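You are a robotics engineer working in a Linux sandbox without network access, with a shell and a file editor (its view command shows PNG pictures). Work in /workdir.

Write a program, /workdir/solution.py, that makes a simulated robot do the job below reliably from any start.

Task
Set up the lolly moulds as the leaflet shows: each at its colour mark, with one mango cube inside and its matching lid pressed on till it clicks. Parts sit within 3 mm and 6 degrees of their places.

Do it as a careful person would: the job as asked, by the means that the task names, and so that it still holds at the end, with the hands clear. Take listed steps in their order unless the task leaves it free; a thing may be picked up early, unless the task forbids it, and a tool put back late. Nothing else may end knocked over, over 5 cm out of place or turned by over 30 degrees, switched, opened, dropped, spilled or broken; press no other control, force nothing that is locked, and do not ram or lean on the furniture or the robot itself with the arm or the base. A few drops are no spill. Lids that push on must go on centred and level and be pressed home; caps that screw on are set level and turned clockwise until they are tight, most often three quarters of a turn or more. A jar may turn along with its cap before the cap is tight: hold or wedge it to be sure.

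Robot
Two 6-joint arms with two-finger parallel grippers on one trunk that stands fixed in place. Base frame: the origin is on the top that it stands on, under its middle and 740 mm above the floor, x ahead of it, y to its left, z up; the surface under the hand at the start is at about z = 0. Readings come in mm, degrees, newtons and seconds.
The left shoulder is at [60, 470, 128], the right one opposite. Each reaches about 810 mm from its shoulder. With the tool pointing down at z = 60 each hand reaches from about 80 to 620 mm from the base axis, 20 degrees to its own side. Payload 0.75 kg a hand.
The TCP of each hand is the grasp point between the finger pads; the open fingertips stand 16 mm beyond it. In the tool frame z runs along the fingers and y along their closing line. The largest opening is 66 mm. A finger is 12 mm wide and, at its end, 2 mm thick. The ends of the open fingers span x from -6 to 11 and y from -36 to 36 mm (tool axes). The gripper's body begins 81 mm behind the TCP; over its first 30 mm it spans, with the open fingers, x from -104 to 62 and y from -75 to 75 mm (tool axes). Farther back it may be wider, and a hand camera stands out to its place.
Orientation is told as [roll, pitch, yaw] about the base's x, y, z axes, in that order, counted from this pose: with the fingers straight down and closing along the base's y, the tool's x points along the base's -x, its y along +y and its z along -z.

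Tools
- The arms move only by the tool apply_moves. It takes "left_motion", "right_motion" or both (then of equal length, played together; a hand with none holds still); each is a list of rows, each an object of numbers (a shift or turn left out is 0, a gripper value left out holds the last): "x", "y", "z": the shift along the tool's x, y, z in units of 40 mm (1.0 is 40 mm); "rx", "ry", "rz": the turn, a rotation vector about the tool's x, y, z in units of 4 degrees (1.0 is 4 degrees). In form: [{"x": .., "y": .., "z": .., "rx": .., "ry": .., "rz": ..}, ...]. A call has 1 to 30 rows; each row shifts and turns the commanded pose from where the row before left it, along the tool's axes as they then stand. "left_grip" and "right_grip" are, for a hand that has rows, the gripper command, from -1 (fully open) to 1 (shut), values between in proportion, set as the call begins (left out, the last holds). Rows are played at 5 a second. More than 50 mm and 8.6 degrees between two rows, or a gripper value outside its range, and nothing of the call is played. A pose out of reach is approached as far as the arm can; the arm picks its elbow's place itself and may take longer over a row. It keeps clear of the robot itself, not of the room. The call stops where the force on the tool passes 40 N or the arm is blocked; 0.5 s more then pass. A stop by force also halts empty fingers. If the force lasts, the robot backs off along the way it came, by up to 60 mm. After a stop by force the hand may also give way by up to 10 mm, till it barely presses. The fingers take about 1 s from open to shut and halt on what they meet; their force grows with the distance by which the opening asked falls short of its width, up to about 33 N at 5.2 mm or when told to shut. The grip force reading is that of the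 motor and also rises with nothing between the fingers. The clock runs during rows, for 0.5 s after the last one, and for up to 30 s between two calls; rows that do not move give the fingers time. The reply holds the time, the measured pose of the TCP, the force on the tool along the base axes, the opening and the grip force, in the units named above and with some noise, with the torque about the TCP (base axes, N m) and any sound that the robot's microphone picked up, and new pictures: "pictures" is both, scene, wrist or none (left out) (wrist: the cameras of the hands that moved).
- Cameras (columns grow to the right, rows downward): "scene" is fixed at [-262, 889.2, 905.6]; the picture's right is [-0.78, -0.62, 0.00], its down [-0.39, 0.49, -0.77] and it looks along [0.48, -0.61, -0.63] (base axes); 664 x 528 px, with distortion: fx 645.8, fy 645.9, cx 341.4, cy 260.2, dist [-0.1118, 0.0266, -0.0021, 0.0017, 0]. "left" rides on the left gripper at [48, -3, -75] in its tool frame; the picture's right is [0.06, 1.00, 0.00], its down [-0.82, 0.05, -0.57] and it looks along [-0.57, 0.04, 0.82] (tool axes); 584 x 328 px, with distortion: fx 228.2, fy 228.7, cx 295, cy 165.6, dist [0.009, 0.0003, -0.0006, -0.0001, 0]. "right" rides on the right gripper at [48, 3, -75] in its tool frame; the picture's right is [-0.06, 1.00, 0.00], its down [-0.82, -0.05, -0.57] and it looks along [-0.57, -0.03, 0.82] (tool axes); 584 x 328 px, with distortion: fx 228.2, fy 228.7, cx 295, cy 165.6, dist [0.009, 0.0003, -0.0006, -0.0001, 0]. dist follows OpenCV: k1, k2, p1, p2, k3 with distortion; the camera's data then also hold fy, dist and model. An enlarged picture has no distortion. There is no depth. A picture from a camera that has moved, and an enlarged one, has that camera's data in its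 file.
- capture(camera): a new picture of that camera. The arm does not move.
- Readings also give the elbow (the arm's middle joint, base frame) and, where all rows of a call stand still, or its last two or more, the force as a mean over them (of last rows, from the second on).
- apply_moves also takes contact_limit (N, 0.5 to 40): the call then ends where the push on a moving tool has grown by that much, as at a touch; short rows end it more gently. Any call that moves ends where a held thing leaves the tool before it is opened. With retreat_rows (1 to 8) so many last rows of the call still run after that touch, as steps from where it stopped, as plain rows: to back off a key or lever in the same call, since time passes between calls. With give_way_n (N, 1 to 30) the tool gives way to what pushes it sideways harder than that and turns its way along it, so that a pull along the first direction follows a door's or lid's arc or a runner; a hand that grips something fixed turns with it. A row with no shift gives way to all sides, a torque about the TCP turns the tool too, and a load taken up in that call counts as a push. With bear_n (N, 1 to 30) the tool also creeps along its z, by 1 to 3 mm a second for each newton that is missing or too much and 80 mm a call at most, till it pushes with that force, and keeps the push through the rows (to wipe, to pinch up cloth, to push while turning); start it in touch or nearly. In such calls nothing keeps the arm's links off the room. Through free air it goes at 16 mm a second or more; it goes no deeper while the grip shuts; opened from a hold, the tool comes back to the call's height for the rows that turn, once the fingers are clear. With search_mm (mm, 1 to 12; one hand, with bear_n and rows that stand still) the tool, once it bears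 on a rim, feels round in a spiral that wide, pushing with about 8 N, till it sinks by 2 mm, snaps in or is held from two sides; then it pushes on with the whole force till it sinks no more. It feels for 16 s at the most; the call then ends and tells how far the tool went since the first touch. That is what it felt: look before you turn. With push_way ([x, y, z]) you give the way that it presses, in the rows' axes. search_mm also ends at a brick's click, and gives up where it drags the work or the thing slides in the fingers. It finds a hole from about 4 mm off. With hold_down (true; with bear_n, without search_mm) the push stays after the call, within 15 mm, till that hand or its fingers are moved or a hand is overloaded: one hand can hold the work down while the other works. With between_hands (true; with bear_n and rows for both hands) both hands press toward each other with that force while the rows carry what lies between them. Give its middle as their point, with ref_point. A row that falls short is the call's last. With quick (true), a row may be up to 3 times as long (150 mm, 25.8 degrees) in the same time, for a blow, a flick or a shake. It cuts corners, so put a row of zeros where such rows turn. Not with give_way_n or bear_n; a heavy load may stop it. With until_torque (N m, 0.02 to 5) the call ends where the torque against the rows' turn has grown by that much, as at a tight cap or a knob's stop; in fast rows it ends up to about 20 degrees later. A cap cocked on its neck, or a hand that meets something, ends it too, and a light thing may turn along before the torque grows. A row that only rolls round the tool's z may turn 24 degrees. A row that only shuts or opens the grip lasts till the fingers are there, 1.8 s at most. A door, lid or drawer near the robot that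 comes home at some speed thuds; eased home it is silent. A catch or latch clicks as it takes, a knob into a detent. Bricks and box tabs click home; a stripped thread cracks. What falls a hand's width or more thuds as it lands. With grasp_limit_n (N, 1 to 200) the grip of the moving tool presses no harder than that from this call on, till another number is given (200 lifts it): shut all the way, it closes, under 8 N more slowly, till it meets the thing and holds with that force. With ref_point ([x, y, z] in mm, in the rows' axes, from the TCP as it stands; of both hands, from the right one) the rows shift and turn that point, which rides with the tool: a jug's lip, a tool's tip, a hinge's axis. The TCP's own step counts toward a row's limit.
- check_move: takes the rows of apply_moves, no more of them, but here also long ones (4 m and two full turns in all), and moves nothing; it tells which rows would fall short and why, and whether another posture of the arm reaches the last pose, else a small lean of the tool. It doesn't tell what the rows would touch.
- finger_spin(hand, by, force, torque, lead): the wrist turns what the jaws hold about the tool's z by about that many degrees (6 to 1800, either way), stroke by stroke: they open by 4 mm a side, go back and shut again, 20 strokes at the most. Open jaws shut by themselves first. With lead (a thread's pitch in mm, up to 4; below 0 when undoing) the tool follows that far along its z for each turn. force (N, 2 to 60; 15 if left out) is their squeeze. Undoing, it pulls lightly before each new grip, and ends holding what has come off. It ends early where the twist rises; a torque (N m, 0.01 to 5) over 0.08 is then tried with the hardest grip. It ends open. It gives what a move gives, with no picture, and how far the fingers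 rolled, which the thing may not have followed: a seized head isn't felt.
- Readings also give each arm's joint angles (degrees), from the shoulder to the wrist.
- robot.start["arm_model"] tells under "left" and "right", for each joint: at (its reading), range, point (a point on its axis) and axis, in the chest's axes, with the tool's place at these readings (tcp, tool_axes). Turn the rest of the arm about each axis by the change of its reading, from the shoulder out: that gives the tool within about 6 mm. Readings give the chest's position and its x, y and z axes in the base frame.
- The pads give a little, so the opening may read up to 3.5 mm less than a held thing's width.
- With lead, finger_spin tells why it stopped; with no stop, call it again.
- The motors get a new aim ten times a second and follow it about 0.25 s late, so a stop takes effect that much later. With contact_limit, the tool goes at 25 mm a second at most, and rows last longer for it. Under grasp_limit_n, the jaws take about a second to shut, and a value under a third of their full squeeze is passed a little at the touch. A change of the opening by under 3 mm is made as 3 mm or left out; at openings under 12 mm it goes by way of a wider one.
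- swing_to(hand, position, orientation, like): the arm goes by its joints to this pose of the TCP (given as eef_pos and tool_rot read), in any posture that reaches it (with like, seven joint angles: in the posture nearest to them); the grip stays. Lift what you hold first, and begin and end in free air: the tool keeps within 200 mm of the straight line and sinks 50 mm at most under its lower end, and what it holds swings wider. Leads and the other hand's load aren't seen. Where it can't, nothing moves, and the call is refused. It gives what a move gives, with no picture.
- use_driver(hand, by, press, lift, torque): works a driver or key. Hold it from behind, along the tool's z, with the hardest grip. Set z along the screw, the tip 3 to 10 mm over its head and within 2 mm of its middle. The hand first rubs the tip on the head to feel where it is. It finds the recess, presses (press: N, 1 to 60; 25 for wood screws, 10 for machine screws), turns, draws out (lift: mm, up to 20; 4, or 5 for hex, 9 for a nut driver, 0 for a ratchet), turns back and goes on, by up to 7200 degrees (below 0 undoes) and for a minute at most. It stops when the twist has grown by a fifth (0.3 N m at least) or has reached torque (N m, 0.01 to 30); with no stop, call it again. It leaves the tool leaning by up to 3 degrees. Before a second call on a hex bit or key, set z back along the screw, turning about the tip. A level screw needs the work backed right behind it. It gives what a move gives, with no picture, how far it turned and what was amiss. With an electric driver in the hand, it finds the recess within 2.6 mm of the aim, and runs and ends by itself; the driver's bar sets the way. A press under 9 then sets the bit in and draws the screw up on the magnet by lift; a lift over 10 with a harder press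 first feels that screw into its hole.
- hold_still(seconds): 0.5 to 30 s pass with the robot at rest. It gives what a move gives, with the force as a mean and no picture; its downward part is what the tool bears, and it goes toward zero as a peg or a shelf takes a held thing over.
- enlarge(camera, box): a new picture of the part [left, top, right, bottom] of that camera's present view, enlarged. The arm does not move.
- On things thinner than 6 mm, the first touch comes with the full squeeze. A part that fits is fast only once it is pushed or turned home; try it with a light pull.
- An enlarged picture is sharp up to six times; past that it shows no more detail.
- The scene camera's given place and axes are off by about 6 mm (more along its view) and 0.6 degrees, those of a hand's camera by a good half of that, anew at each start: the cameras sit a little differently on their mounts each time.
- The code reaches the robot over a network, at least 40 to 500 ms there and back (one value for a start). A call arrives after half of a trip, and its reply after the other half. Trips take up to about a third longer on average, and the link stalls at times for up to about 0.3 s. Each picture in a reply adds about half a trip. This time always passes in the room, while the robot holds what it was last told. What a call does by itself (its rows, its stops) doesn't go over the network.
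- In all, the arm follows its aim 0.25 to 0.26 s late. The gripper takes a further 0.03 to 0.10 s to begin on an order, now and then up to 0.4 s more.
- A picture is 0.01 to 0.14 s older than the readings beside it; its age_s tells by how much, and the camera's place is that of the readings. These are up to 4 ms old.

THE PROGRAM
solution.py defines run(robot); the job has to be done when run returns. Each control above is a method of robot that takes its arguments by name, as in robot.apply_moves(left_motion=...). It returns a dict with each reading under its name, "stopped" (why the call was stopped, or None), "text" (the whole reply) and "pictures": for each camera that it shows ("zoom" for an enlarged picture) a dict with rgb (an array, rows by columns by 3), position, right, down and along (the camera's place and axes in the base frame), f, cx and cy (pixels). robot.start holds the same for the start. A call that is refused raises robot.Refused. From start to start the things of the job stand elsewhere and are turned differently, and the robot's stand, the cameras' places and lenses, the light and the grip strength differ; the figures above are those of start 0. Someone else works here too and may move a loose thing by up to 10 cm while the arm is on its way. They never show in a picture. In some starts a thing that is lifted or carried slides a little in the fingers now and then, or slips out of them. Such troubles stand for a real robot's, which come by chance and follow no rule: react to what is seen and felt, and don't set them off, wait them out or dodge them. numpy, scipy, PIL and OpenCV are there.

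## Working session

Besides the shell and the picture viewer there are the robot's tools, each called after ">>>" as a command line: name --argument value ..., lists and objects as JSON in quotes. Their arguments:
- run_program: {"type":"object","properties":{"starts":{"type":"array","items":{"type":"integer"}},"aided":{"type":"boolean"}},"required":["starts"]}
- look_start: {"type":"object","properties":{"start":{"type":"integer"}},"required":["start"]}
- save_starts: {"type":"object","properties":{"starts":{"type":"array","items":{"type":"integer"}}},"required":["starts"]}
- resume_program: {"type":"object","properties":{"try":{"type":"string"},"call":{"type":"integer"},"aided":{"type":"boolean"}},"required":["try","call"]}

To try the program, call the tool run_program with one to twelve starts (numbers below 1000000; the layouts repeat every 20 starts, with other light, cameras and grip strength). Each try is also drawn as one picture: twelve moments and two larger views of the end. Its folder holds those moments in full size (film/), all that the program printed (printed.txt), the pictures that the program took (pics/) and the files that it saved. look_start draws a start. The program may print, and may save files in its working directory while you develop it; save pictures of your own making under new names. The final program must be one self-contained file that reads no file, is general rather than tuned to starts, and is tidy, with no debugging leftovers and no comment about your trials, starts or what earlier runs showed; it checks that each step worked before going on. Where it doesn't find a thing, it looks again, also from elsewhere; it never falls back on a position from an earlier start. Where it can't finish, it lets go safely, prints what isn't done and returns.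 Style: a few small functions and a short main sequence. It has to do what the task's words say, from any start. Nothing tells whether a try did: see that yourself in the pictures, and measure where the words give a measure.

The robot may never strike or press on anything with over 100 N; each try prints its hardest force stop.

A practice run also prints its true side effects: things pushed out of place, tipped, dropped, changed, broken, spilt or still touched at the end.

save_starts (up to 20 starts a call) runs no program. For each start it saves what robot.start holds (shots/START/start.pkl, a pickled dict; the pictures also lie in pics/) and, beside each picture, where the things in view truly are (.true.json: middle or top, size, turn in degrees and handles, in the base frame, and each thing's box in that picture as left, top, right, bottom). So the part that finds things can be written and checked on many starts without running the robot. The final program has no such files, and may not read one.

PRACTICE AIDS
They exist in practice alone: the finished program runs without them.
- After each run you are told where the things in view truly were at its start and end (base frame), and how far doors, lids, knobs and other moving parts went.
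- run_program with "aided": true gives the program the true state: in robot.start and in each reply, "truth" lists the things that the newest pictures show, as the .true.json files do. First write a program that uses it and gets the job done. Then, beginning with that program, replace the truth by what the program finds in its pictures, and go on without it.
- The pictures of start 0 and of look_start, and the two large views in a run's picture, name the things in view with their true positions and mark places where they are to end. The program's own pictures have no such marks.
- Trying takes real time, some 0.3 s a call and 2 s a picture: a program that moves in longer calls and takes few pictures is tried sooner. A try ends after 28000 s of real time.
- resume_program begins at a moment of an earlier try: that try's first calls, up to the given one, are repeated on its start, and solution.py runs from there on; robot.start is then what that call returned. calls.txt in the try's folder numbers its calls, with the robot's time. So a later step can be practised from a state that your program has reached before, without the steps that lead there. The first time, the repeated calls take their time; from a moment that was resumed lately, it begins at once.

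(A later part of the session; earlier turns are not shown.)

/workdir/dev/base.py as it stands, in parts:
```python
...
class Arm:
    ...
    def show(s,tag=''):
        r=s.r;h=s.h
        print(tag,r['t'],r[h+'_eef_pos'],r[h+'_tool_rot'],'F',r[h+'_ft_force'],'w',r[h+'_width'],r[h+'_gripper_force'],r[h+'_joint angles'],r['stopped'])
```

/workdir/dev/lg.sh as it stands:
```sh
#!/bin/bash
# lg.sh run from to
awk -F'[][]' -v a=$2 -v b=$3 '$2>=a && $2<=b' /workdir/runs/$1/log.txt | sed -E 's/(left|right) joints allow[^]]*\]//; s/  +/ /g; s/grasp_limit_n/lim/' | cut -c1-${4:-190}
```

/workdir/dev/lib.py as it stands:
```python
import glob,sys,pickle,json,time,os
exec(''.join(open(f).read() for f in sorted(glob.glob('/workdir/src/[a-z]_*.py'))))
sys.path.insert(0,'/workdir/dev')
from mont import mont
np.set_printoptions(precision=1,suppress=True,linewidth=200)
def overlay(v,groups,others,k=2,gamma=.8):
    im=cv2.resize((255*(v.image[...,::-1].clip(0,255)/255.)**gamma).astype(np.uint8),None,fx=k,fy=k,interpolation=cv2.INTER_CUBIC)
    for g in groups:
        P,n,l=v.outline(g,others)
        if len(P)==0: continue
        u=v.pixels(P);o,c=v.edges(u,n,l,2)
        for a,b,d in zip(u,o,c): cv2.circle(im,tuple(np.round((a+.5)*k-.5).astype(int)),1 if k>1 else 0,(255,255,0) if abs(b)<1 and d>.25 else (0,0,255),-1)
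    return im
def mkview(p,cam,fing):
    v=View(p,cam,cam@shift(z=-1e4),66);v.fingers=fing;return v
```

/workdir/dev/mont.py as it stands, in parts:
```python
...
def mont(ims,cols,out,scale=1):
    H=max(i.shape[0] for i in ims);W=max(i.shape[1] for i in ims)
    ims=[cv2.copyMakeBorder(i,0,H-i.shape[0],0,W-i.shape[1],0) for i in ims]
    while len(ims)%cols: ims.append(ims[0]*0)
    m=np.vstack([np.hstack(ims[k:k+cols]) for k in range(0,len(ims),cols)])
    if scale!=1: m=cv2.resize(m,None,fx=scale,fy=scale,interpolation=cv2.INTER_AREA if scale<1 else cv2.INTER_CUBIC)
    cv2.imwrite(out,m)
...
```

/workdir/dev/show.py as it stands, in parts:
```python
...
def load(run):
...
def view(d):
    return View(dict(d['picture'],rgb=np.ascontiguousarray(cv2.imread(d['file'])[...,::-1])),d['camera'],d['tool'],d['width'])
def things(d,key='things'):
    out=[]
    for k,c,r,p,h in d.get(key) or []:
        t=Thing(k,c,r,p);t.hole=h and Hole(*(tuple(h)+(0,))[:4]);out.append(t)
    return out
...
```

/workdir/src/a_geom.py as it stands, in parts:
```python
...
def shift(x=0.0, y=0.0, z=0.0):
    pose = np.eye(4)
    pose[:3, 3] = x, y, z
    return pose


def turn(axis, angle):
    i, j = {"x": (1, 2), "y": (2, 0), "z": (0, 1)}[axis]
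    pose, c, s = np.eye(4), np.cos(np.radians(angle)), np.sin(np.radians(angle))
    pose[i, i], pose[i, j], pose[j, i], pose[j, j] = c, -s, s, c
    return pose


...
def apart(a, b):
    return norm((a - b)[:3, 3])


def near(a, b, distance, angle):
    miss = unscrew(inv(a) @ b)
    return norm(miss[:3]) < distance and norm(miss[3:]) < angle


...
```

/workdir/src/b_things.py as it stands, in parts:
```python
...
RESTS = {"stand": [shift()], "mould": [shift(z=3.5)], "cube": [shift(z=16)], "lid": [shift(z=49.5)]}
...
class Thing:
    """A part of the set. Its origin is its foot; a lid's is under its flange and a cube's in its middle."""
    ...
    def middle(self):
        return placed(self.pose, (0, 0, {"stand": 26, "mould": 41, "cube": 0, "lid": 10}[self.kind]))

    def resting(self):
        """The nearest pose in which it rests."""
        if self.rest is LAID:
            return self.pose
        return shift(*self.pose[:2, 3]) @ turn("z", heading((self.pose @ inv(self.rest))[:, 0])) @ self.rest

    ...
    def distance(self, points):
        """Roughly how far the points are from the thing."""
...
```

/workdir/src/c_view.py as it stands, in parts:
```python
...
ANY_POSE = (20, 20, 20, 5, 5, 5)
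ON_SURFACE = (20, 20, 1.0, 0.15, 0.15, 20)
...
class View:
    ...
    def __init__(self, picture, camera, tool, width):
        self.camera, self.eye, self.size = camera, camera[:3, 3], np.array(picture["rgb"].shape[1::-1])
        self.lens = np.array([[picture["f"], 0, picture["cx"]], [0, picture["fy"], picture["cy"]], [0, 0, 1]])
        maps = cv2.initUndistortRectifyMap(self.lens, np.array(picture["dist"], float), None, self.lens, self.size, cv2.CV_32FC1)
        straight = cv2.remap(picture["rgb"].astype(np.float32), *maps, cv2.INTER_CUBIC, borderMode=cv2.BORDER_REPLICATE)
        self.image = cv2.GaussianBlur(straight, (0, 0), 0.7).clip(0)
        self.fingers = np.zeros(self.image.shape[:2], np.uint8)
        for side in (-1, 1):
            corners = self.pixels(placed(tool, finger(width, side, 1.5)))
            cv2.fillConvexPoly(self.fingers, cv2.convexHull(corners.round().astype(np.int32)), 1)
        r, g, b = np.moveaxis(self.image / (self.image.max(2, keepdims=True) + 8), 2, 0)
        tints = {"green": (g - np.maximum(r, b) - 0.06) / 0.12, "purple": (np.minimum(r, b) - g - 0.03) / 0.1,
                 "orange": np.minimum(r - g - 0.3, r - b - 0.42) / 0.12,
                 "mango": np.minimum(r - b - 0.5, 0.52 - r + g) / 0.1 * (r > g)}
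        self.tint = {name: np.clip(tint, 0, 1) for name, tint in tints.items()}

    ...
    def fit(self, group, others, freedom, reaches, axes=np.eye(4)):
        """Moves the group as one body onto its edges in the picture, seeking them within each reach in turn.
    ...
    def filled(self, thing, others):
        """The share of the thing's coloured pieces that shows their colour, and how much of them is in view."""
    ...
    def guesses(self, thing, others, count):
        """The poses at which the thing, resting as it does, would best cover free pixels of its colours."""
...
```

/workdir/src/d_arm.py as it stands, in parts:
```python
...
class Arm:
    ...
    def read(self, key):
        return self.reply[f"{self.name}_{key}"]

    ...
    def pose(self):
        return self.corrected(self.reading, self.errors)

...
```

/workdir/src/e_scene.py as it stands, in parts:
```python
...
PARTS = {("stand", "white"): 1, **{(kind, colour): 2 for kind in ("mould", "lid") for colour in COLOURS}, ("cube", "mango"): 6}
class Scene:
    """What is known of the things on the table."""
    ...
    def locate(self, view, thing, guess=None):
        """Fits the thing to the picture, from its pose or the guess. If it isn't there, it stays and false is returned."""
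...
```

View /tmp/z.png

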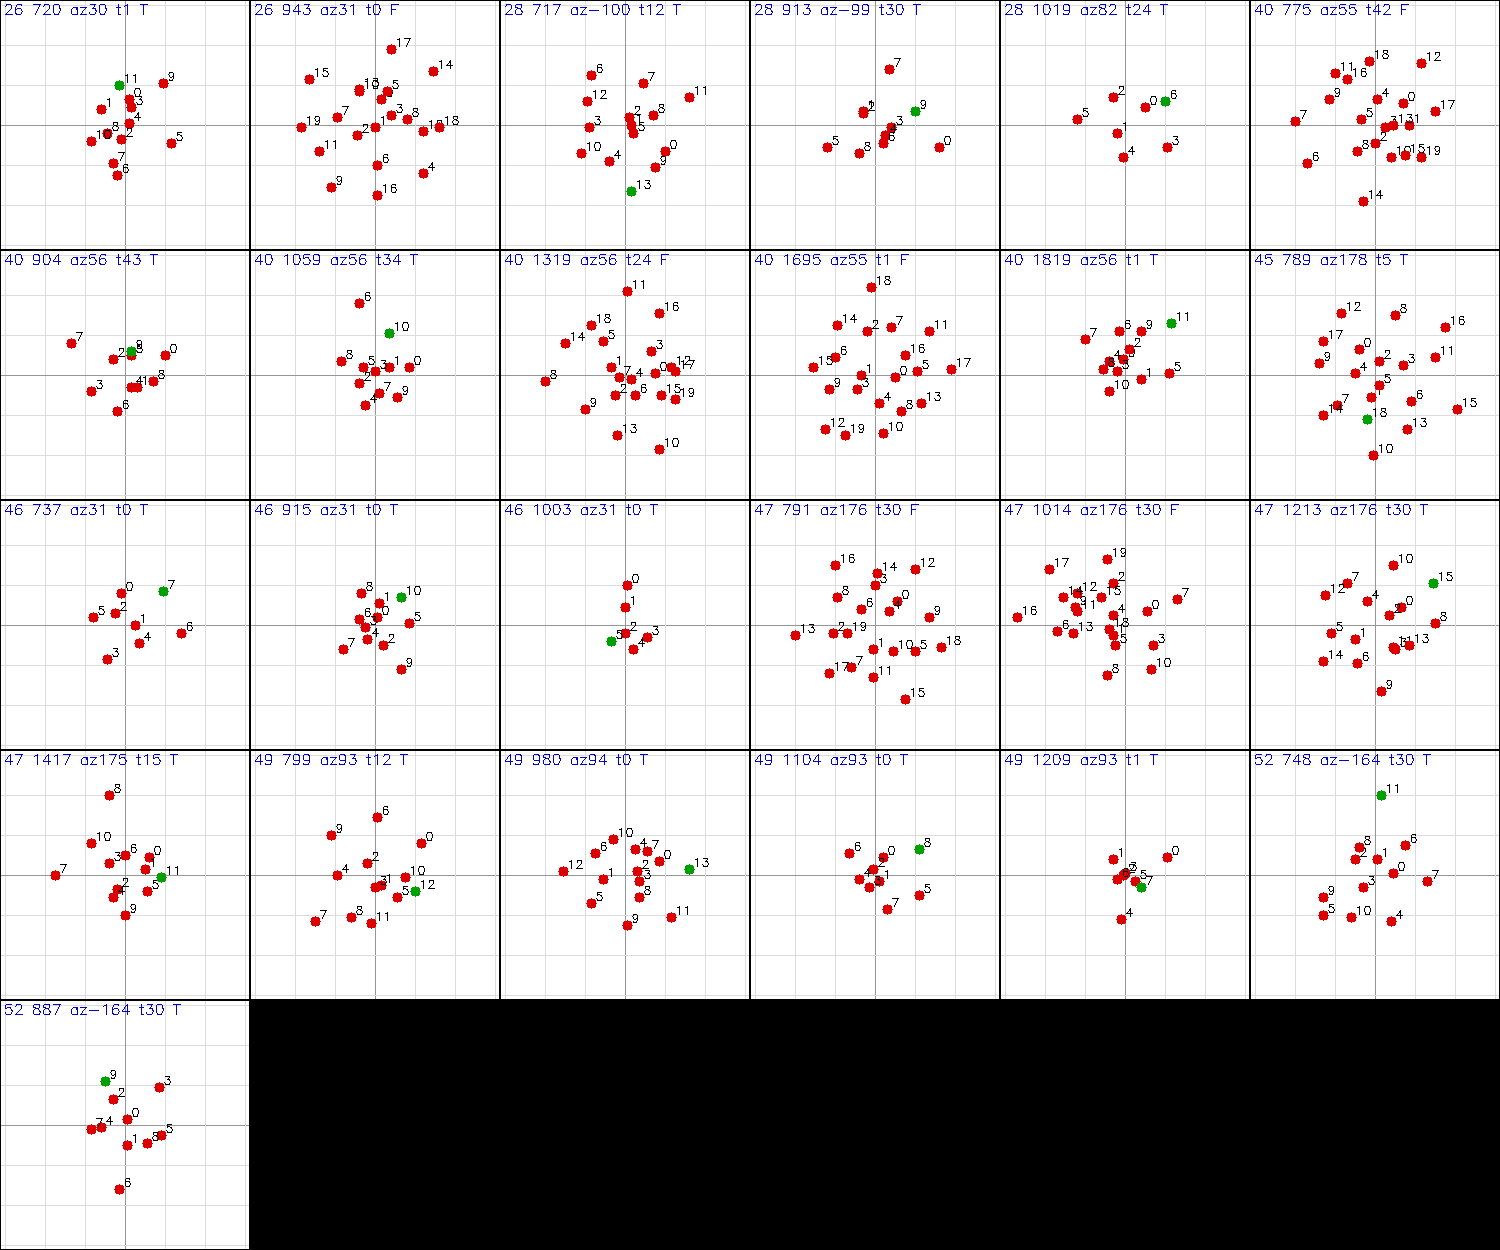

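```bash
cd /workdir; cat > dev/probefit.py <<'E'
import sys,glob,re,numpy as np
from scipy.optimize import minimize
np.set_printoptions(precision=2,suppress=True,linewidth=200)
S=[]
for r in sorted(glob.glob('/workdir/runs/'+sys.argv[1]+'*')):
    T=[]
    for l in open(r+'/log.txt'):
        m=re.match(r'\[\d+\] touched \[(.*)\] (\S+)',l)
        if m: T.append(np.array(m[1].split(),float))
        m=re.match(r'\[(\d+)\] feel \((\w+) <\[(.*)\] az(\S+) t(\S+)>\) -> (\w+)',l)
        if m:
            p=np.array(m[3].split(),float)[:2]-(60,470 if m[2]=='left' else -470)
            S.append(dict(run=r,P=np.array(T)[:,:2],z=np.array(T)[:,2],ok=m[6]=='True',rad=np.arctan2(p[1],p[0]),az=np.radians(float(m[4])),tilt=float(m[5]),arm=m[2]));T=[]
print(len(S),sum(s['arm']=='left' for s in S),'first-touch',np.mean([s['ok'] and len(s['P'])==1 for s in S]),'fail',np.mean([not s['ok'] for s in S]))
g=np.arange(-8,8.1,.2);G=np.stack(np.meshgrid(g,g),-1).reshape(-1,2)
def rot(P,a): c,s=np.cos(a),np.sin(a);return P@np.array([[c,-s],[s,c]])
def nll(x,key):
    t=0
    for s in S:
        P=rot(s['P'],s[key] if key else 0)
        pr=(1+(((G-x[:2])/np.exp(x[2:4]))**2).sum(1)/4)**-3;pr/=pr.sum()
        d=np.linalg.norm(G[:,None]-P,axis=2);h=1/(1+np.exp(-x[5]))/(1+(d/np.exp(x[4]))**6)
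        L=np.prod(1-h[:,:-1],1)*(h[:,-1] if s['ok'] else 1-h[:,-1]);t-=np.log(pr@L+1e-9)
    return t
for key in ('rad','az',None):
    r=minimize(nll,[0,0,0,0,0,2],args=(key,),method='L-BFGS-B',options=dict(maxiter=25));x=r.x
    print(key,round(r.fun,1),'mu',x[:2],'sig',np.exp(x[2:4]),'radius',np.exp(x[4]).round(2),'p',(1/(1+np.exp(-x[5]))).round(2))
F=np.array([rot(s['P'][0],s['rad']) for s in S]);print('first touch (radial frame)',F.mean(0),F.std(0))
E
time python3 dev/probefit.py '02[01]'
```

```text
143 8 first-touch 0.3006993006993007 fail 0.07692307692307693
rad 349.4 mu [ 1.57 -0.16] sig [1.16 0.89] radius 2.27 p 0.38
az 360.5 mu [ 1.37 -0.06] sig [1.11 1.66] radius 2.79 p 0.35
None 354.8 mu [0.88 0.98] sig [0.74 1.46] radius 2.27 p 0.37
first touch (radial frame) [ 0.88 -0.17] [0.58 0.71]
real	3m5.559s
user	2m52.259s
sys	0m16.172s
```

```bash
cd /workdir; dev/lg.sh 021_start49 128 176 135; echo; dev/lg.sh 021_start50 252 290 135
```

```text
[128] l n1 <[357.5 326.8 88.6] az-10 t42> F[-7. 2.2 0.2] w62.0/0.2 g62 
[129] l n1 <[363.9 326.3 84. ] az-11 t42> F[-6.1 3. 1. ] w62.0/0.0 g62 
[130] l n1 <[367.7 325.2 79.3] az-10 t42> F[-4.7 4.4 0.8] w62.0/0.0 g62 
[131] l n4 <[367.9 325.2 79.3] az-11 t42> F[-4.5 5. -0.5] w43.5/32.8 g0 {'lim': '200'} 
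[132] l n5 <[367.3 325.6 124.4] az-11 t42> F[ 2.1 -0.8 -7.1] w43.5/33.2 
[134] look 32 left <[367.5 325.7 125.9] az-10 t42>
[134] held True moved in tool axes [ 0.2 -0.7 0.9] [-0.1 -0.1 0.5]
[134] take (left pmould@[369. 325. 91.] <[367.5 325.6 78.3] az-11 t42> <[-2.4 0. 74.6] az-0 t42>) -> True
[135] l n24 <[318.2 10.7 205.8] az-72 t1> F[-10.6 17.6 -8.6] w43.5/32.8 
[137] look 33 left <[318.2 9.2 205.9] az-72 t1>
[137] stand True [-1. 0.3 0.7] -0.06
[137] held True moved in tool axes [ 0.2 0.2 -0.5] [ 0. -0.2 -0. ]
[138] l n15 <[ 333.7 -142.6 143.5] az-72 t40> F[ 10.8 -22.7 0.9] w43.5/32.7 
[138] aim (left H70,-35,p,0) -> <[ 334.7 -144.3 83.3] az-72 t42>
[140] l n1 d[-0.4 -0.5 61. ] r[-0. -0.1 -0.1] F[ 11.3 -21. 0.9] w43.5/33.2 
[141] l n3 d[-0.4 0. 55.7] r[-0.2 0.1 -0.3] F[-5.4 10.1 -2.7] w43.5/32.7 
[142] l n1 d[ 1.9 -0.3 52.8] r[-0.5 -0.2 0.2] F[ 3.2 -6.7 3.2] w43.5/32.8 
[143] l n1 d[ 0.3 0.3 51.4] r[-0.3 0.2 0.2] F[-0.3 1.6 0. ] w43.5/33.1 
[144] l n2 d[ 0.9 -1.2 45.7] r[-0.5 0.1 0.3] F[-0.1 -1.1 4. ] w43.5/33.5 
[145] l n3 d[ 4.4 -5.1 42.9] r[-1.7 -1. -0.1] F[ 4.1 -6.1 11.7] w42.9/31.2 
[145] put (left <[ 334.7 -144.3 83.3] az-72 t42> H70,-35,p,0) -> False
[146] l n4 <[ 334.8 -145.8 139. ] az-72 t42> F[-3.4 7. -4. ] w42.8/30.3 
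[147] l n12 <[318.6 12.4 210.1] az-72 t0> F[-5.6 10.1 -4.4] w42.8/31.2 
[149] look 34 left <[318.6 10.6 209.9] az-72 t0>
[149] stand True [ 0.1 -0.2 0.3] -0.03
[149] held True moved in tool axes [-2.1 -1.2 0.9] [ 0.2 -1. -1.5]
[150] l n10 <[ 334.4 -142.5 143.7] az-74 t39> F[ 10.9 -21.6 1.7] w42.8/30.5 
[150] aim (left H70,-35,p,0) -> <[ 334.8 -142.9 82.9] az-74 t41>
[152] l n1 d[-1.4 -0.4 61.2] r[ 0. 0.2 -0.1] F[ 11.2 -21.6 0.6] w42.8/30.9 
[153] l n1 d[-1.5 -0.2 57. ] r[-0.1 -0. -0.3] F[ 9.7 -19.7 1.3] w42.8/30.7 
[154] l n3 d[ 1.6 0.6 49.2] r[-0.3 -0.4 0.1] F[ 2.4 -5.7 2.4] w42.8/30.3 
[155] l n1 d[-0.3 0.6 48.9] r[-0.4 0.2 -0.1] F[-2.3 3.3 -1.6] w42.8/30.8 
[156] l n1 d[-0.3 0.6 48.9] r[-0.4 0.2 0. ] F[-0.8 2.6 -1.2] w42.8/30.4 
[157] l n1 d[ 1.1 0.7 48.9] r[-0.4 0.1 0.4] F[ 0.3 -0.2 0.4] w42.8/31.6 
[158] l n2 d[ 1.3 -0.8 46.1] r[-0.6 -0.1 0.1] F[-3.4 7.8 1.3] w42.8/31.2 
[159] l n3 d[ 3.3 -5.2 41.6] r[-1.8 -0.7 0.3] F[ 3. -2.6 12.2] w42.8/30.8 
[159] put (left <[ 334.8 -142.9 82.9] az-74 t41> H70,-35,p,0) -> False
[160] l n4 <[ 335.1 -144.5 140. ] az-74 t41> F[ 3.1 -8.2 -1.5] w42.7/30.9 
[161] l n12 <[316.6 12.2 212.5] az-73 t0> F[ 2.6 -6.5 4.1] w42.7/30.3 
[163] look 35 left <[316.5 10.9 211.2] az-73 t0>
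[163] stand True [-0.3 0.2 -0.1] -0.02
[163] held True moved in tool axes [-1.3 -1.2 -0.9] [ 0.4 -1. -2.3]
[164] l n10 <[ 334.3 -141. 155.1] az-77 t39> F[ 6.4 -12.5 2.5] w42.7/30.6 
[164] aim (left H70,-35,p,0) -> <[ 334.8 -142.9 81.4] az-77 t40>
[166] l n4 d[-0. -0.3 62.4] r[-0.2 -0.1 -0. ] F[ 0.7 -0.3 3.7] w42.7/29.9 
[167] l n2 d[-1.4 1. 51.8] r[ 0.4 0.3 -0.2] F[-6.2 13.2 -1.9] w42.7/31.1 
[168] l n1 d[ 0.9 -0.9 50.7] r[-0.1 -0.1 0.1] F[ 1.9 -3.7 3.9] w42.7/30.8 
[169] l n1 d[ 0.2 -0.2 48.1] r[0.1 0. 0.1] F[ 2.3 -5.1 3.3] w42.7/30.8 
[170] l n2 d[ 0. 0.2 41. ] r[-0. -0.1 0.1] F[ 1.8 -4.3 2.6] w42.7/30.5 
[171] l n3 d[-0.5 -0.9 28.8] r[-0.3 0.1 -0.1] F[ 0.9 -2.3 4.1] w42.7/31.1 
[172] l n3 d[-0.1 -0.6 12.6] r[-0.1 0.2 -0. ] F[ 1. -1.7 3.9] w42.7/30.8 
[173] l n2 d[0.3 0.5 1.3] r[ 0.1 0.1 -0.1] F[ 0.3 -0.8 3. ] w42.7/30.8 
[173] put (left <[ 334.8 -142.9 81.4] az-77 t40> H70,-35,p,0) -> True
[174] l n4 <[ 335.2 -141.7 80.8] az-77 t39> F[ 2.5 -4.2 4.4] w56.6/0.1 g57 
[175] l n5 <[ 335.3 -141.1 108.8] az-77 t39> F[ 1.1 -2. -6.9] w56.6/0.1 
[176] l n2 <[ 324.6 -109.3 154.9] az-77 t39> F[ 6.3 -11.2 -2.3] w65.7/0.1 g66 
[176] let_go (left) -> None

[253] look 51 left <[353.7 -34.9 154. ] az140 t15>
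[253] stand True [-0.2 -0.4 0.4] -0.27
[253] held True moved in tool axes [-1.2 -0. -0.8] [0.1 0.1 0.2]
[254] l n1 <[351.7 -34.4 148.3] az140 t15> F[ 8.3 -16. 2.5] w42.5/29.0 
[254] aim (left H0,35,o,0) -> <[353.8 -35.4 80.7] az140 t15>
[256] l n3 d[ 0.5 -0.5 64.5] r[-0.3 0. 0.1] F[ 0.9 -1.6 3.4] w42.5/29.1 
[257] l n2 d[ 0. 0.1 57.1] r[-0. 0.2 0.1] F[ 0.1 -0.9 4.9] w42.5/28.7 
[258] l n2 d[-0.6 0.8 45.6] r[ 0.2 0.3 -0.2] F[ 1.6 -2.7 3.9] w42.5/29.2 
[259] l n1 d[ 0.4 -0.7 44.6] r[-0.1 -0. -0.2] F[ 6.1 -9.6 6.8] w42.5/29.1 
[260] l n1 d[ 0.5 -0.8 44.6] r[-0.1 -0.1 -0.2] F[ 5.3 -9.9 5.7] w42.5/29.2 
[261] l n1 d[-0.1 0.4 44.6] r[ 0.1 0.1 -0.2] F[-5.5 10.5 -1.4] w42.5/29.2 
[262] l n1 d[ 0.6 -0.8 44.4] r[-0.2 -0.1 0.1] F[ 5.7 -10.2 11.4] w42.5/28.7 
[263] l n3 d[ 3.7 -4. 44.3] r[-1.8 -1.1 -0.1] F[ 1.9 -4.1 19.6] w42.5/29.0 
[263] put (left <[353.8 -35.4 80.7] az140 t15> H0,35,o,0) -> False
[264] l n3 <[355.4 -35.7 131.8] az140 t15> F[-8. 16.1 -3.9] w42.5/29.1 
[265] l n1 <[354.8 -35.2 152.4] az140 t15> F[-7.7 16.1 -4.3] w42.5/29.1 
[267] look 52 left <[357.4 -35.4 153.2] az140 t15>
[267] stand True [0.2 0.5 0.4] 0.07
[267] held True moved in tool axes [ 0.3 -0.1 -1. ] [ 0.1 -0.1 0.1]
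[268] l n1 <[349.1 -35.4 146. ] az140 t14> F[ 10.8 -19.8 3.2] w42.5/28.8 
[268] aim (left H0,35,o,0) -> <[353.8 -35. 80. ] az140 t15>
[270] l n2 d[-1.7 0.5 60.1] r[ 0.4 0.2 -0.3] F[ 11.9 -21.1 2.8] w42.5/28.3 
[271] l n1 d[-0.3 -0.1 55.5] r[-0.1 -0.1 0. ] F[ 11.6 -21. 2. ] w42.5/28.9 
[272] l n3 d[ 0.3 0.4 49.4] r[-0.2 0. 0. ] F[-5.5 7.9 -4.1] w42.5/28.7 
[273] l n2 d[-0.4 -1.6 42.8] r[-0.5 -0.1 -0.1] F[ 1. -0.9 3.1] w42.5/29.1 
[274] l n3 d[ 1.9 -4.5 40.4] r[-1.3 -1.2 -0.5] F[ 2.9 -6.5 13.3] w42.5/28.4 
[274] put (left <[353.8 -35. 80. ] az140 t15> H0,35,o,0) -> False
[275] l n3 <[354.2 -36.8 138.3] az140 t15> F[-2.8 4.3 -0.7] w42.5/29.1 
[276] l n1 <[355.2 -33.6 146.1] az140 t15> F[ 1.4 -4.1 -5.6] w42.5/29.4 
[278] look 53 left <[358.8 -34.1 148.9] az140 t15>
[278] stand True [ 0.2 -0. -0.1] -0.0
[278] held True moved in tool axes [ 0.1 -0.1 -0.5] [ 0.1 -0.1 0.1]
[279] l n1 <[351.1 -33.4 149.9] az140 t14> F[ 11.6 -20.6 3.7] w42.5/28.8 
[279] aim (left H0,35,o,0) -> <[353.9 -34.9 79.4] az140 t15>
[281] l n3 d[-1.1 -0.7 64.6] r[-0.3 0.2 -0.2] F[ 3.7 -6.8 3.7] w42.5/28.4 
[282] l n2 d[ 0.6 -0.3 52.8] r[-0.3 0.1 0.1] F[ 5.1 -8.7 2.6] w42.5/28.6 
[283] l n1 d[ 0.4 -0. 51.7] r[-0.1 -0.1 0. ] F[-4.1 6.2 -1.1] w42.5/29.0 
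[284] l n2 d[-0.2 -1.7 42.3] r[-0.3 -0.2 -0.2] F[ 0.8 -3.1 4.3] w42.5/28.5 
[285] l n3 d[-1.8 -0.9 27.5] r[-0.2 0.1 0.1] F[ 0.2 -1.1 4.3] w42.5/29.0 
[286] l n3 d[-1.8 -1.1 14.1] r[-0.1 -0.1 0. ] F[ 0.7 -2.4 4.1] w42.5/28.4 
[287] l n2 d[-2.2 -1.1 1.6] r[-0. -0. -0.2] F[-0.7 -2.1 5.1] w42.5/28.6 
[287] put (left <[353.9 -34.9 79.4] az140 t15> H0,35,o,0) -> True
[288] l n4 <[357.1 -32.6 78.9] az141 t15> F[-3. 5. 1.8] w56.3/0.1 g56 
[289] l n5 <[357.7 -32.7 106.6] az141 t14> F[ 0.8 -2.8 -6.3] w56.3/0.1 
[290] l n2 <[348.2 -24. 160.5] az141 t15> F[ 1.4 -3. -4.9] w66.0/0.2 g66 
[290] let_go (left) -> None
```

```bash
cd /workdir; dev/lg.sh 021_start26 986 1000 120 | uniq; dev/lg.sh 021_start47 1418 1430 120 | uniq; a=$(grep "^\[991\] look" runs/021_start26/log.txt | cut -d' ' -f3); b=$(grep "^\[1423\] look" runs/021_start47/log.txt | cut -d' ' -f3); python3 dev/show.py 021_start26 1 0.6 $a; cp /tmp/z.png /tmp/a.png; python3 dev/show.py 021_start47 1 0.6 $b; python3 -c "
import cv2,numpy as np;cv2.imwrite('/tmp/z.png',np.hstack([cv2.imread('/tmp/a.png'),cv2.imread('/tmp/z.png')]))"
```

```text
[986] r n4 <[ 346.7 -105.7 116.9] az31 t0> F[ 2.4 3. -2.8] w24.8/0.0 g25 
[987] r n3 <[ 346.7 -105.4 147.9] az31 t0> F[ 1.2 1.4 -6.3] w24.8/0.1 
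[988] r n2 <[ 347.2 -105.2 203.3] az31 t0> F[ 0.7 1.5 -5.3] w66.0/0.1 g66 
[988] let_go (right) -> None
[989] r n28 <[ 346.2 -106.7 171.5] az141 t32> F[-1. -2.7 1.9] w66.0/0.1 
[991] look 115 right <[ 348.8 -105.6 171.6] az141 t32>
[991] stand False [0. 0. 0.] 0.0
[991] check (lid H-70,35,g,0 True) -> True
[991] next_place (H0,-35,o,0) -> H0,-35,o,0
[992] r n30 <[ 288.7 -363.4 171.3] az6 t13> F[7.9 5.2 2.5] w66.0/0.0 g66 
[993] r n20 <[ 248.3 -530.5 152.9] az-84 t0> F[ 0.4 -0.1 5.2] w66.0/0.0 g66 
[995] look 116 right <[ 248.2 -528.2 152.2] az-84 t0>
[995] approach (lid H0,-35,o,0) -> (right olid@[ 250. -524. 59.] <[ 250.6 -527.7 82.6] az-88 t0> <[ 4. 0. 34.] az-0 t0>)
[996] r n2 <[ 251.9 -530.3 134.7] az-88 t0> F[ 0.8 -0.8 5.1] w30.0/0.0 g30 
[997] r n2 <[ 250.8 -527.8 121.5] az-88 t0> F[ 0.4 -0.8 3.9] w30.0/0.0 g30 
[999] look 117 right <[ 250.8 -525.5 120.8] az-88 t0>
[1000] r n2 <[ 250.5 -529. 107.1] az-88 t0> F[1.3 0.2 5.7] w30.0/0.1 g30 
[1418] r n4 <[284.1 19.3 117.8] az174 t15> F[-1.2 -1.2 -0.4] w25.0/0.1 g25 
[1419] r n3 <[283.9 17.9 145. ] az174 t15> F[-0.9 -4.1 -6.3] w25.0/0.1 
[1420] r n2 <[266.9 23.3 199.7] az174 t15> F[ -5.8 -19.7 -6.9] w65.9/0.0 g66 
[1420] let_go (right) -> None
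[1421] r n7 <[284.3 22.4 160.3] az-174 t32> F[ 5.1 18.2 1.8] w65.9/0.1 
[1423] TRUE stand [357.0, -19.0] -5.0
[1423] look 107 right <[281. 20.1 159.6] az-174 t32>
[1423] stand False [0. 0. 0.] -0.0
[1423] check (lid H-70,35,g,0 True) -> True
[1423] next_place (H0,-35,o,0) -> H0,-35,o,0
[1424] r n19 <[ 413.7 -419.1 154.4] az85 t2> F[1.3 0.8 3.8] w65.9/0.1 g66 
[1426] look 108 right <[ 411.4 -418.4 153.4] az85 t1>
[1426] update ~olid@[ 406. -422. 59.][-2.9 0.3 2. ]
[1426] approach (lid H0,-35,o,0) -> (right olid@[ 406. -422. 59.] <[ 406.6 -417.8 83.3] az87 t0> <[ 4. 0. 34.] az-0 t0>)
[1427] r n2 <[ 408.5 -416.5 134.4] az86 t1> F[11.5 1.2 1. ] w30.0/0.1 g30 
[1428] r n2 <[ 406.9 -418.1 122.8] az86 t0> F[ 1.1 -0.7 4.9] w30.0/0.1 g30 
[1430] look 109 right <[ 404.5 -417.6 122.1] az86 t0>
```

View /tmp/z.png

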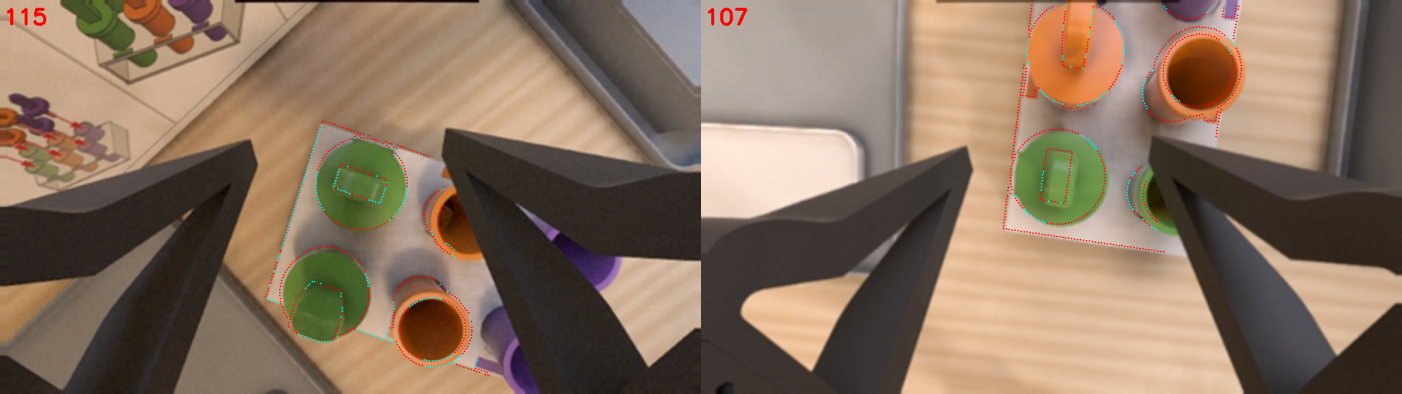

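```bash
cd /workdir; cat > dev/standall.py <<'E'
import sys,re
src=open('/workdir/dev/show.py').read().split("if __name__")[0]; exec(src)
out=[];rng=np.random.default_rng(0)
for r in sorted(glob.glob('/workdir/runs/'+sys.argv[2]+'*'))[int(sys.argv[1])::2]:
    r=os.path.basename(r);D=load(r);k=None;ks=[]
    if r in('021_start44','021_start51'): continue
    for l in open(f'/workdir/runs/{r}/log.txt'):
        if m:=re.match(r'\[\d+\] look (\d+)',l): k=int(m[1])
        if '] stand ' in l and k not in ks: ks.append(k)
    for k in ks:
        d=D['views'][k];v=view(d);res=[]
        for j in range(2):
            T=things(d,'before');st=[t for t in T if t.kind=='stand'][0];G=[st]+[t for t in T if t.hole];p=st.pose
            if j:
                a=rng.uniform(0,6.3);m=shift(*(rng.uniform(15,80)*np.r_[np.cos(a),np.sin(a)]))@p@turn('z',rng.uniform(-15,15))@inv(p)
                for t in G: t.pose=m@t.pose
            else:
                m=st.resting()@inv(p)
                for t in G: t.pose=m@t.pose
            v.fit(G,T,ON_SURFACE,(10,8,6,4,3));s=v.fit(G,T,ON_SURFACE,(3,0,0))[0]
            res.append((s,float(v.filled(st,T)[0]),apart(st.pose,p)))
        out.append((r,k,len(G),res))
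pickle.dump(out,open(f'/tmp/st{sys.argv[1]}.pkl','wb'))
E
(OMP_NUM_THREADS=1 python3 dev/standall.py 0 '02[01]' & OMP_NUM_THREADS=1 python3 dev/standall.py 1 '02[01]'; wait); cat > dev/standan.py <<'E'
import pickle,numpy as np
np.set_printoptions(precision=2,suppress=True,linewidth=200)
O=pickle.load(open('/tmp/st0.pkl','rb'))+pickle.load(open('/tmp/st1.pkl','rb'))
for a,b in ((1,1),(2,7),(8,13),(14,16),(17,19)):
    X=np.array([o[3] for o in O if a<=o[2]<=b]);W=X[:,1][X[:,1,2]>6]
    print(a,b,len(X),'true score',np.percentile(X[:,0,0],[0,1,5,25,50]),'fill',np.percentile(X[:,0,1],[0,5,50]),'wrong',np.percentile(W[:,0],[50,95,99,100]))
print(sorted((round(o[3][0][0],2),o[0][4:],o[1],o[2]) for o in O)[:10])
E
python3 dev/standan.py | sed 's/np.float64//g'
```

```text
1 1 47 true score [0.83 0.83 0.85 0.87 0.96] fill [0.47 0.54 0.71] wrong [0.11 0.37 0.48 0.51]
2 7 271 true score [0.63 0.66 0.69 0.78 0.83] fill [0.   0.52 0.73] wrong [0.1  0.29 0.42 0.44]
8 13 274 true score [0.53 0.56 0.63 0.71 0.77] fill [0.   0.1  0.71] wrong [0.09 0.23 0.42 0.52]
14 16 159 true score [0.45 0.49 0.53 0.62 0.69] fill [0.   0.36 0.7 ] wrong [0.11 0.2  0.25 0.26]
17 19 94 true score [0.52 0.53 0.55 0.6  0.65] fill [0.   0.39 0.71] wrong [0.12 0.22 0.39 0.41]
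[((0.45), 'start28', 220, 15), ((0.48), 'start26', 115, 14), ((0.49), 'start47', 107, 16), ((0.5), 'start25', 107, 15), ((0.51), 'start43', 122, 15), ((0.52), 'start40', 114, 17), ((0.52), 'start46', 120, 16), ((0.53), 'start25', 76, 10), ((0.53), 'start25', 112, 16), ((0.53), 'start29', 112, 17)]
```

```bash
cd /workdir; python3 - <<'E'
import re
def sub(f,a,b):
    s=open(f).read();assert s.count(a)==1,(f,a);open(f,'w').write(s.replace(a,b))
sub('src/c_view.py','''        tints = {"green": (g - np.maximum(r, b) - 0.06) / 0.12, "purple": (np.minimum(r, b) - g - 0.03) / 0.1,
                 "orange": np.minimum(r - g - 0.3, r - b - 0.42) / 0.12,
''','''        glare = np.clip((self.image[..., 0] - 200) / 50, 0, 1)  # overexposed orange turns yellowish
        tints = {"green": (g - np.maximum(r, b) - 0.04) / 0.1, "purple": (np.minimum(r, b) - g - 0.03) / 0.1,
                 "orange": np.minimum(r - g - 0.29 + 0.09 * glare, r - b - 0.42) / 0.12,
''')
E
cat > dev/falseall.py <<'E'
import sys,re
src=open('/workdir/dev/show.py').read().split("if __name__")[0]; exec(src)
out=[]
def probe(v,t,T):
    sc=Scene();sc.things=T;S=[];f=v.fit
    def fit(*a,**k): r=f(*a,**k);S.append((r[0],a[0][0].pose));return r
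    v.fit=fit;sc.locate(v,t);del v.fit;t.pose=S[-1][1];return (S[-1][0],*map(float,v.filled(t,T)))
for r in sorted(glob.glob('/workdir/runs/'+sys.argv[2]+'*'))[int(sys.argv[1])::2]:
    r=os.path.basename(r);D=load(r);V=D['views']
    if r in('021_start51',): continue
    L=open(f'/workdir/runs/{r}/log.txt').read().split('\n');i=[n for n,l in enumerate(L) if '] approach' in l][0]
    k0=[int(m[1]) for l in L[:i] if (m:=re.match(r'\[\d+\] look (\d+)',l))][-1]
    full=things(V[k0])
    for k in [*range(k0-8,k0+1,1),*range(k0+1,min(len(V),k0+25 if r.endswith('44') else 130),8)]:
        d=V[k];v=view(d);T=full if k<=k0 else things(d)
        if d['in_hand'] is not None or len(T)<19: continue
        for (kind,colour) in list(PARTS)[1:]:
            O=[t for t in T if t.hole or t.kind=='stand' or (t.kind=='mould' and kind!='mould')]
            for p in v.guesses(Thing(kind,colour,RESTS[kind][0]),O,8):
                t=Thing(kind,colour,RESTS[kind][0],p);free=lambda:all(o.distance(t.middle()[None])[0]>5 for o in O)
                if not free(): continue
                s,c,vis=probe(v,t,O)
                if vis>0.5 and free():
                    e=min([norm(t.middle()-o.middle()) for o in T if (o.kind,o.colour)==(kind,colour)]);out.append((kind,colour,s,c,e,norm(t.middle()-v.eye),r,k))
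pickle.dump(out,open(f'/tmp/fa{sys.argv[1]}.pkl','wb'))
E
time (OMP_NUM_THREADS=1 python3 dev/falseall.py 0 '02[01]' & OMP_NUM_THREADS=1 python3 dev/falseall.py 1 '02[01]'; wait); cat > dev/falsean.py <<'E'
import pickle,numpy as np,cv2
O=pickle.load(open('/tmp/fa0.pkl','rb'))+pickle.load(open('/tmp/fa1.pkl','rb'));ims=[]
for kind in('mould','lid','cube'):
    im=np.full((400,400,3),255,np.uint8)
    for t in range(0,400,40): im[t]=225;im[:,t]=225
    for o in sorted([o for o in O if o[0]==kind],key=lambda o:o[4]>25):
        cv2.circle(im,(int(o[2]*399),int(399-o[3]*399)),2,(0,150,0) if o[4]<8 else (255,150,0) if o[4]<25 else (0,0,255),-1)
    cv2.putText(im,kind,(5,390),0,.6,0);ims.append(im)
cv2.imwrite('/tmp/z.png',np.hstack(ims))
print(len(O));print(*[f'{o[0]} {o[1]} s{o[2]:.2f} c{o[3]:.2f} e{o[4]:.0f} d{o[5]:.0f} {o[6]} {o[7]}' for o in O if o[4]>25 and o[2]+.6*min(o[3],.45)>.87][:40],sep='\n')
E
python3 dev/falsean.py
```

```text
9164
cube mango s0.66 c0.44 e355 d423 020_start20 20
cube mango s0.62 c0.60 e628 d307 020_start20 21
cube mango s0.62 c0.59 e629 d307 020_start20 21
cube mango s0.67 c0.34 e374 d532 020_start20 22
cube mango s0.70 c0.55 e242 d256 020_start20 99
cube mango s0.62 c0.50 e272 d363 020_start26 108
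cube mango s0.73 c0.29 e385 d551 020_start28 27
cube mango s0.88 c0.42 e394 d503 020_start28 30
cube mango s0.81 c0.41 e394 d503 020_start28 30
mould green s0.99 c0.99 e30 d259 020_start28 31
mould green s0.99 c0.99 e30 d259 020_start28 31
mould green s0.99 c0.99 e30 d259 020_start28 31
lid green s0.72 c0.97 e534 d247 020_start28 31
cube mango s0.78 c0.32 e463 d472 020_start28 31
cube mango s0.78 c0.32 e463 d472 020_start28 31
cube mango s0.82 c0.33 e397 d454 020_start33 23
cube mango s0.76 c0.34 e397 d454 020_start33 23
cube mango s0.76 c0.35 e437 d480 020_start33 23
cube mango s0.76 c0.33 e397 d454 020_start33 23
cube mango s0.75 c0.35 e437 d481 020_start33 23
cube mango s0.83 c0.31 e507 d413 020_start41 19
cube mango s0.73 c0.41 e390 d544 020_start41 22
cube mango s0.73 c0.41 e390 d544 020_start41 22
cube mango s0.69 c0.44 e395 d504 020_start41 23
cube mango s0.62 c0.44 e395 d504 020_start41 23
cube mango s0.73 c0.32 e419 d525 020_start41 23
cube mango s0.73 c0.48 e454 d564 020_start41 23
cube mango s0.78 c0.37 e466 d472 020_start41 25
cube mango s0.67 c0.36 e467 d472 020_start41 25
cube mango s0.79 c0.63 e293 d217 020_start41 91
cube mango s0.76 c0.57 e415 d376 021_start40 18
cube mango s0.68 c0.44 e496 d447 021_start40 19
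cube mango s0.61 c0.50 e427 d394 021_start40 19
cube mango s0.87 c0.30 e388 d559 021_start40 22
cube mango s0.73 c0.38 e418 d534 021_start40 23
cube mango s0.67 c0.47 e396 d515 021_start40 23
cube mango s0.73 c0.38 e418 d534 021_start40 23
cube mango s0.63 c0.41 e364 d402 021_start40 25
cube mango s0.74 c0.41 e364 d402 021_start40 25
cube mango s0.71 c0.47 e397 d410 021_start40 51
real	4m27.192s
user	7m42.658s
sys	0m0.939s
```

View /tmp/z.png

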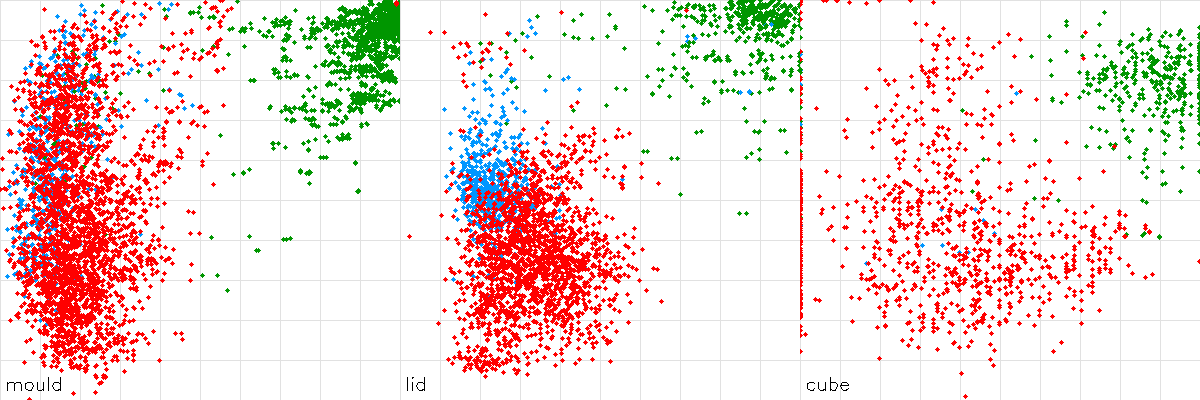

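```bash
cd /workdir; cat > dev/standdisc.py <<'E'
import sys,re
src=open('/workdir/dev/show.py').read().split("if __name__")[0]; exec(src)
def probe(v,t,T):
    sc=Scene();sc.things=T;S=[];f=v.fit
    def fit(*a,**k): r=f(*a,**k);S.append((r[0],a[0][0].pose));return r
    v.fit=fit;sc.locate(v,t);del v.fit;t.pose=S[-1][1];return (S[-1][0],*map(float,v.filled(t,T)))
good=[];bad=[]
for r in sorted(glob.glob('/workdir/runs/'+sys.argv[1]+'*')):
    r=os.path.basename(r);D=load(r);V=D['views']
    tr=[t for t in things(V[20]) if t.kind=='stand'][0]
    for k in (0,1):
        v=view(V[k]);b=None
        for p in v.guesses(Thing('stand','white',shift()),[],8):
            t=Thing('stand','white',shift(),p);s,c,vis=probe(v,t,[])
            if near(t.pose,tr.pose,40,12): b=max(b or (0,),(round(s,2),round(c,2),r[9:],k))
            else: bad.append((round(s,2),round(c,2),r[9:],k))
        good.append(b or (0,0,r[9:],k))
f=lambda X:' | '.join(' '.join(map(str,x)) for x in X)
print(f(sorted(good)[:24]));print(f(sorted(bad)[::-1][:10]))
E
python3 dev/standdisc.py '02[01]'
```

```text
Traceback (most recent call last):
  File "/workdir/dev/standdisc.py", line 10, in <module>
    tr=[t for t in things(V[20]) if t.kind=='stand'][0]
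       ~~~~~~~~~~~~~~~~~~~~~~~~~~~~~~~~~~~~~~~~~~~~~^^^
IndexError: list index out of range
```

```bash
cd /workdir; sed -i 's/things(V\[20\])/things(V[19],"before")/' dev/standdisc.py; python3 dev/standdisc.py '02[01]'
```

```text
Traceback (most recent call last):
  File "/workdir/dev/standdisc.py", line 10, in <module>
    tr=[t for t in things(V[19],"before") if t.kind=='stand'][0]
       ~~~~~~~~~~~~~~~~~~~~~~~~~~~~~~~~~~~~~~~~~~~~~~~~~~~~~~^^^
IndexError: list index out of range
```

```bash
cd /workdir; for r in runs/02[01]*; do echo -n "${r:5} $(grep -m1 'search stand' $r/log.txt | cut -d' ' -f5) | "; done; echo; sed -i 's/tr=\[t for t in things(V\[19\],"before") if t.kind==.stand.\]\[0\]/k0=next(k for k,d in enumerate(V) if any(t.kind=="stand" for t in things(d)));tr=[t for t in things(V[k0+10]) if t.kind=="stand"][0]/' dev/standdisc.py; python3 dev/standdisc.py '02[01]'
```

```text
020_start20 1 | 020_start25 1 | 020_start26 6 | 020_start27 1 | 020_start28 8 | 020_start29 1 | 020_start33 2 | 020_start35 3 | 020_start36 6 | 020_start39 2 | 020_start41 1 | 020_start42 1 | 021_start26 6 | 021_start28 8 | 021_start40 1 | 021_start43 27 | 021_start44 1 | 021_start45 1 | 021_start46 6 | 021_start47 1 | 021_start49 2 | 021_start50 3 | 021_start51 2 | 021_start52 1 | 
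0 0 26 0 | 0 0 26 0 | 0 0 26 1 | 0 0 26 1 | 0 0 28 0 | 0 0 28 0 | 0 0 28 1 | 0 0 28 1 | 0 0 33 0 | 0 0 33 1 | 0 0 35 0 | 0 0 35 1 | 0 0 36 0 | 0 0 36 1 | 0 0 39 0 | 0 0 42 1 | 0 0 43 0 | 0 0 43 1 | 0 0 46 0 | 0 0 46 1 | 0 0 49 1 | 0 0 50 0 | 0 0 50 1 | 0 0 51 1
0.44 0.74 52 1 | 0.44 0.66 47 0 | 0.39 0.8 26 1 | 0.38 0.7 27 1 | 0.37 0.82 46 1 | 0.36 0.69 47 1 | 0.35 0.77 26 1 | 0.31 0.61 44 1 | 0.31 0.47 51 1 | 0.31 0.33 35 1
```

```bash
cd /workdir; cat > dev/standdisc.py <<'E'
import sys,re
src=open('/workdir/dev/show.py').read().split("if __name__")[0]; exec(src)
ims=[]
for r in sorted(glob.glob('/workdir/runs/'+sys.argv[1]+'*')):
    r=os.path.basename(r);D=load(r);V=D['views']
    k0=next(k for k,d in enumerate(V) if any(t.kind=="stand" for t in things(d)));tr=[t for t in things(V[k0+10]) if t.kind=="stand"][0]
    o=[]
    for k in range(min(k0+1,4)):
        v=view(V[k]);F=[]
        for p in v.guesses(Thing('stand','white',shift()),[],8):
            t=Thing('stand','white',shift(),p);s=v.fit([t],[],ANY_POSE,(10,10,8,6,5,4,3,3,0,0))[0];F.append((near(t.pose,tr.pose,60,15),s,t))
        g=max([f[1] for f in F if f[0]],default=0);b=max([f[1] for f in F if not f[0]],default=0);o.append(f'{g:.2f}/{b:.2f}')
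        if k==0 and k0>1 and len(ims)<8:
            T=[F[0][2]] if F else [];im=overlay(v,[T] if T else [],T,1);cv2.putText(im,r,(6,20),0,.7,(0,0,255),2);ims.append(im)
    print(r[4:],k0,tr.pose[:2,3].round(),*o)
mont(ims,4,'/tmp/z.png',.66)
E
python3 dev/standdisc.py '02[01]'
```

```text
start20 0 [344.  45.] 1.00/0.27
start25 0 [329. -53.] 1.00/0.24
start26 4 [ 268. -112.] 0.00/0.35 0.00/0.45 0.00/0.26 0.00/0.26
start27 0 [351. -16.] 0.96/0.27
start28 6 [360.  51.] 0.00/0.26 0.00/0.25 1.00/0.28 0.00/0.27
start29 0 [363. -69.] 1.00/0.30
start33 1 [ 278. -103.] 0.00/0.26 0.00/0.26
start35 2 [402. -16.] 0.00/0.30 0.00/0.31 1.00/0.41
start36 4 [ 370. -123.] 0.00/0.23 0.00/0.34 1.00/0.30 0.00/0.27
start39 1 [268. -71.] 0.00/0.22 0.91/0.26
start41 0 [353.  -1.] 1.00/0.27
start42 0 [357.   1.] 0.96/0.25
start26 4 [ 267. -112.] 0.00/0.37 0.00/0.46 0.00/0.27 0.00/0.25
start28 6 [359.  52.] 0.00/0.24 0.00/0.25 1.00/0.30 0.00/0.28
start40 0 [346.  44.] 1.00/0.27
start43 21 [337. -65.] 0.00/0.30 0.00/0.30 0.99/0.29 0.00/0.27
start44 0 [373. -50.] 1.00/0.34
start45 0 [331. -52.] 1.00/0.28
start46 4 [ 267. -113.] 0.00/0.24 0.00/0.38 0.00/0.23 0.00/0.23
start47 0 [345. -14.] 1.00/0.51
start49 1 [362. -70.] 1.00/0.34 0.00/0.33
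start50 2 [350. -71.] 0.00/0.26 0.00/0.30 1.00/0.24
start51 1 [366. -98.] 1.00/0.27 0.00/0.34
start52 0 [378.   8.] 1.00/0.26
```

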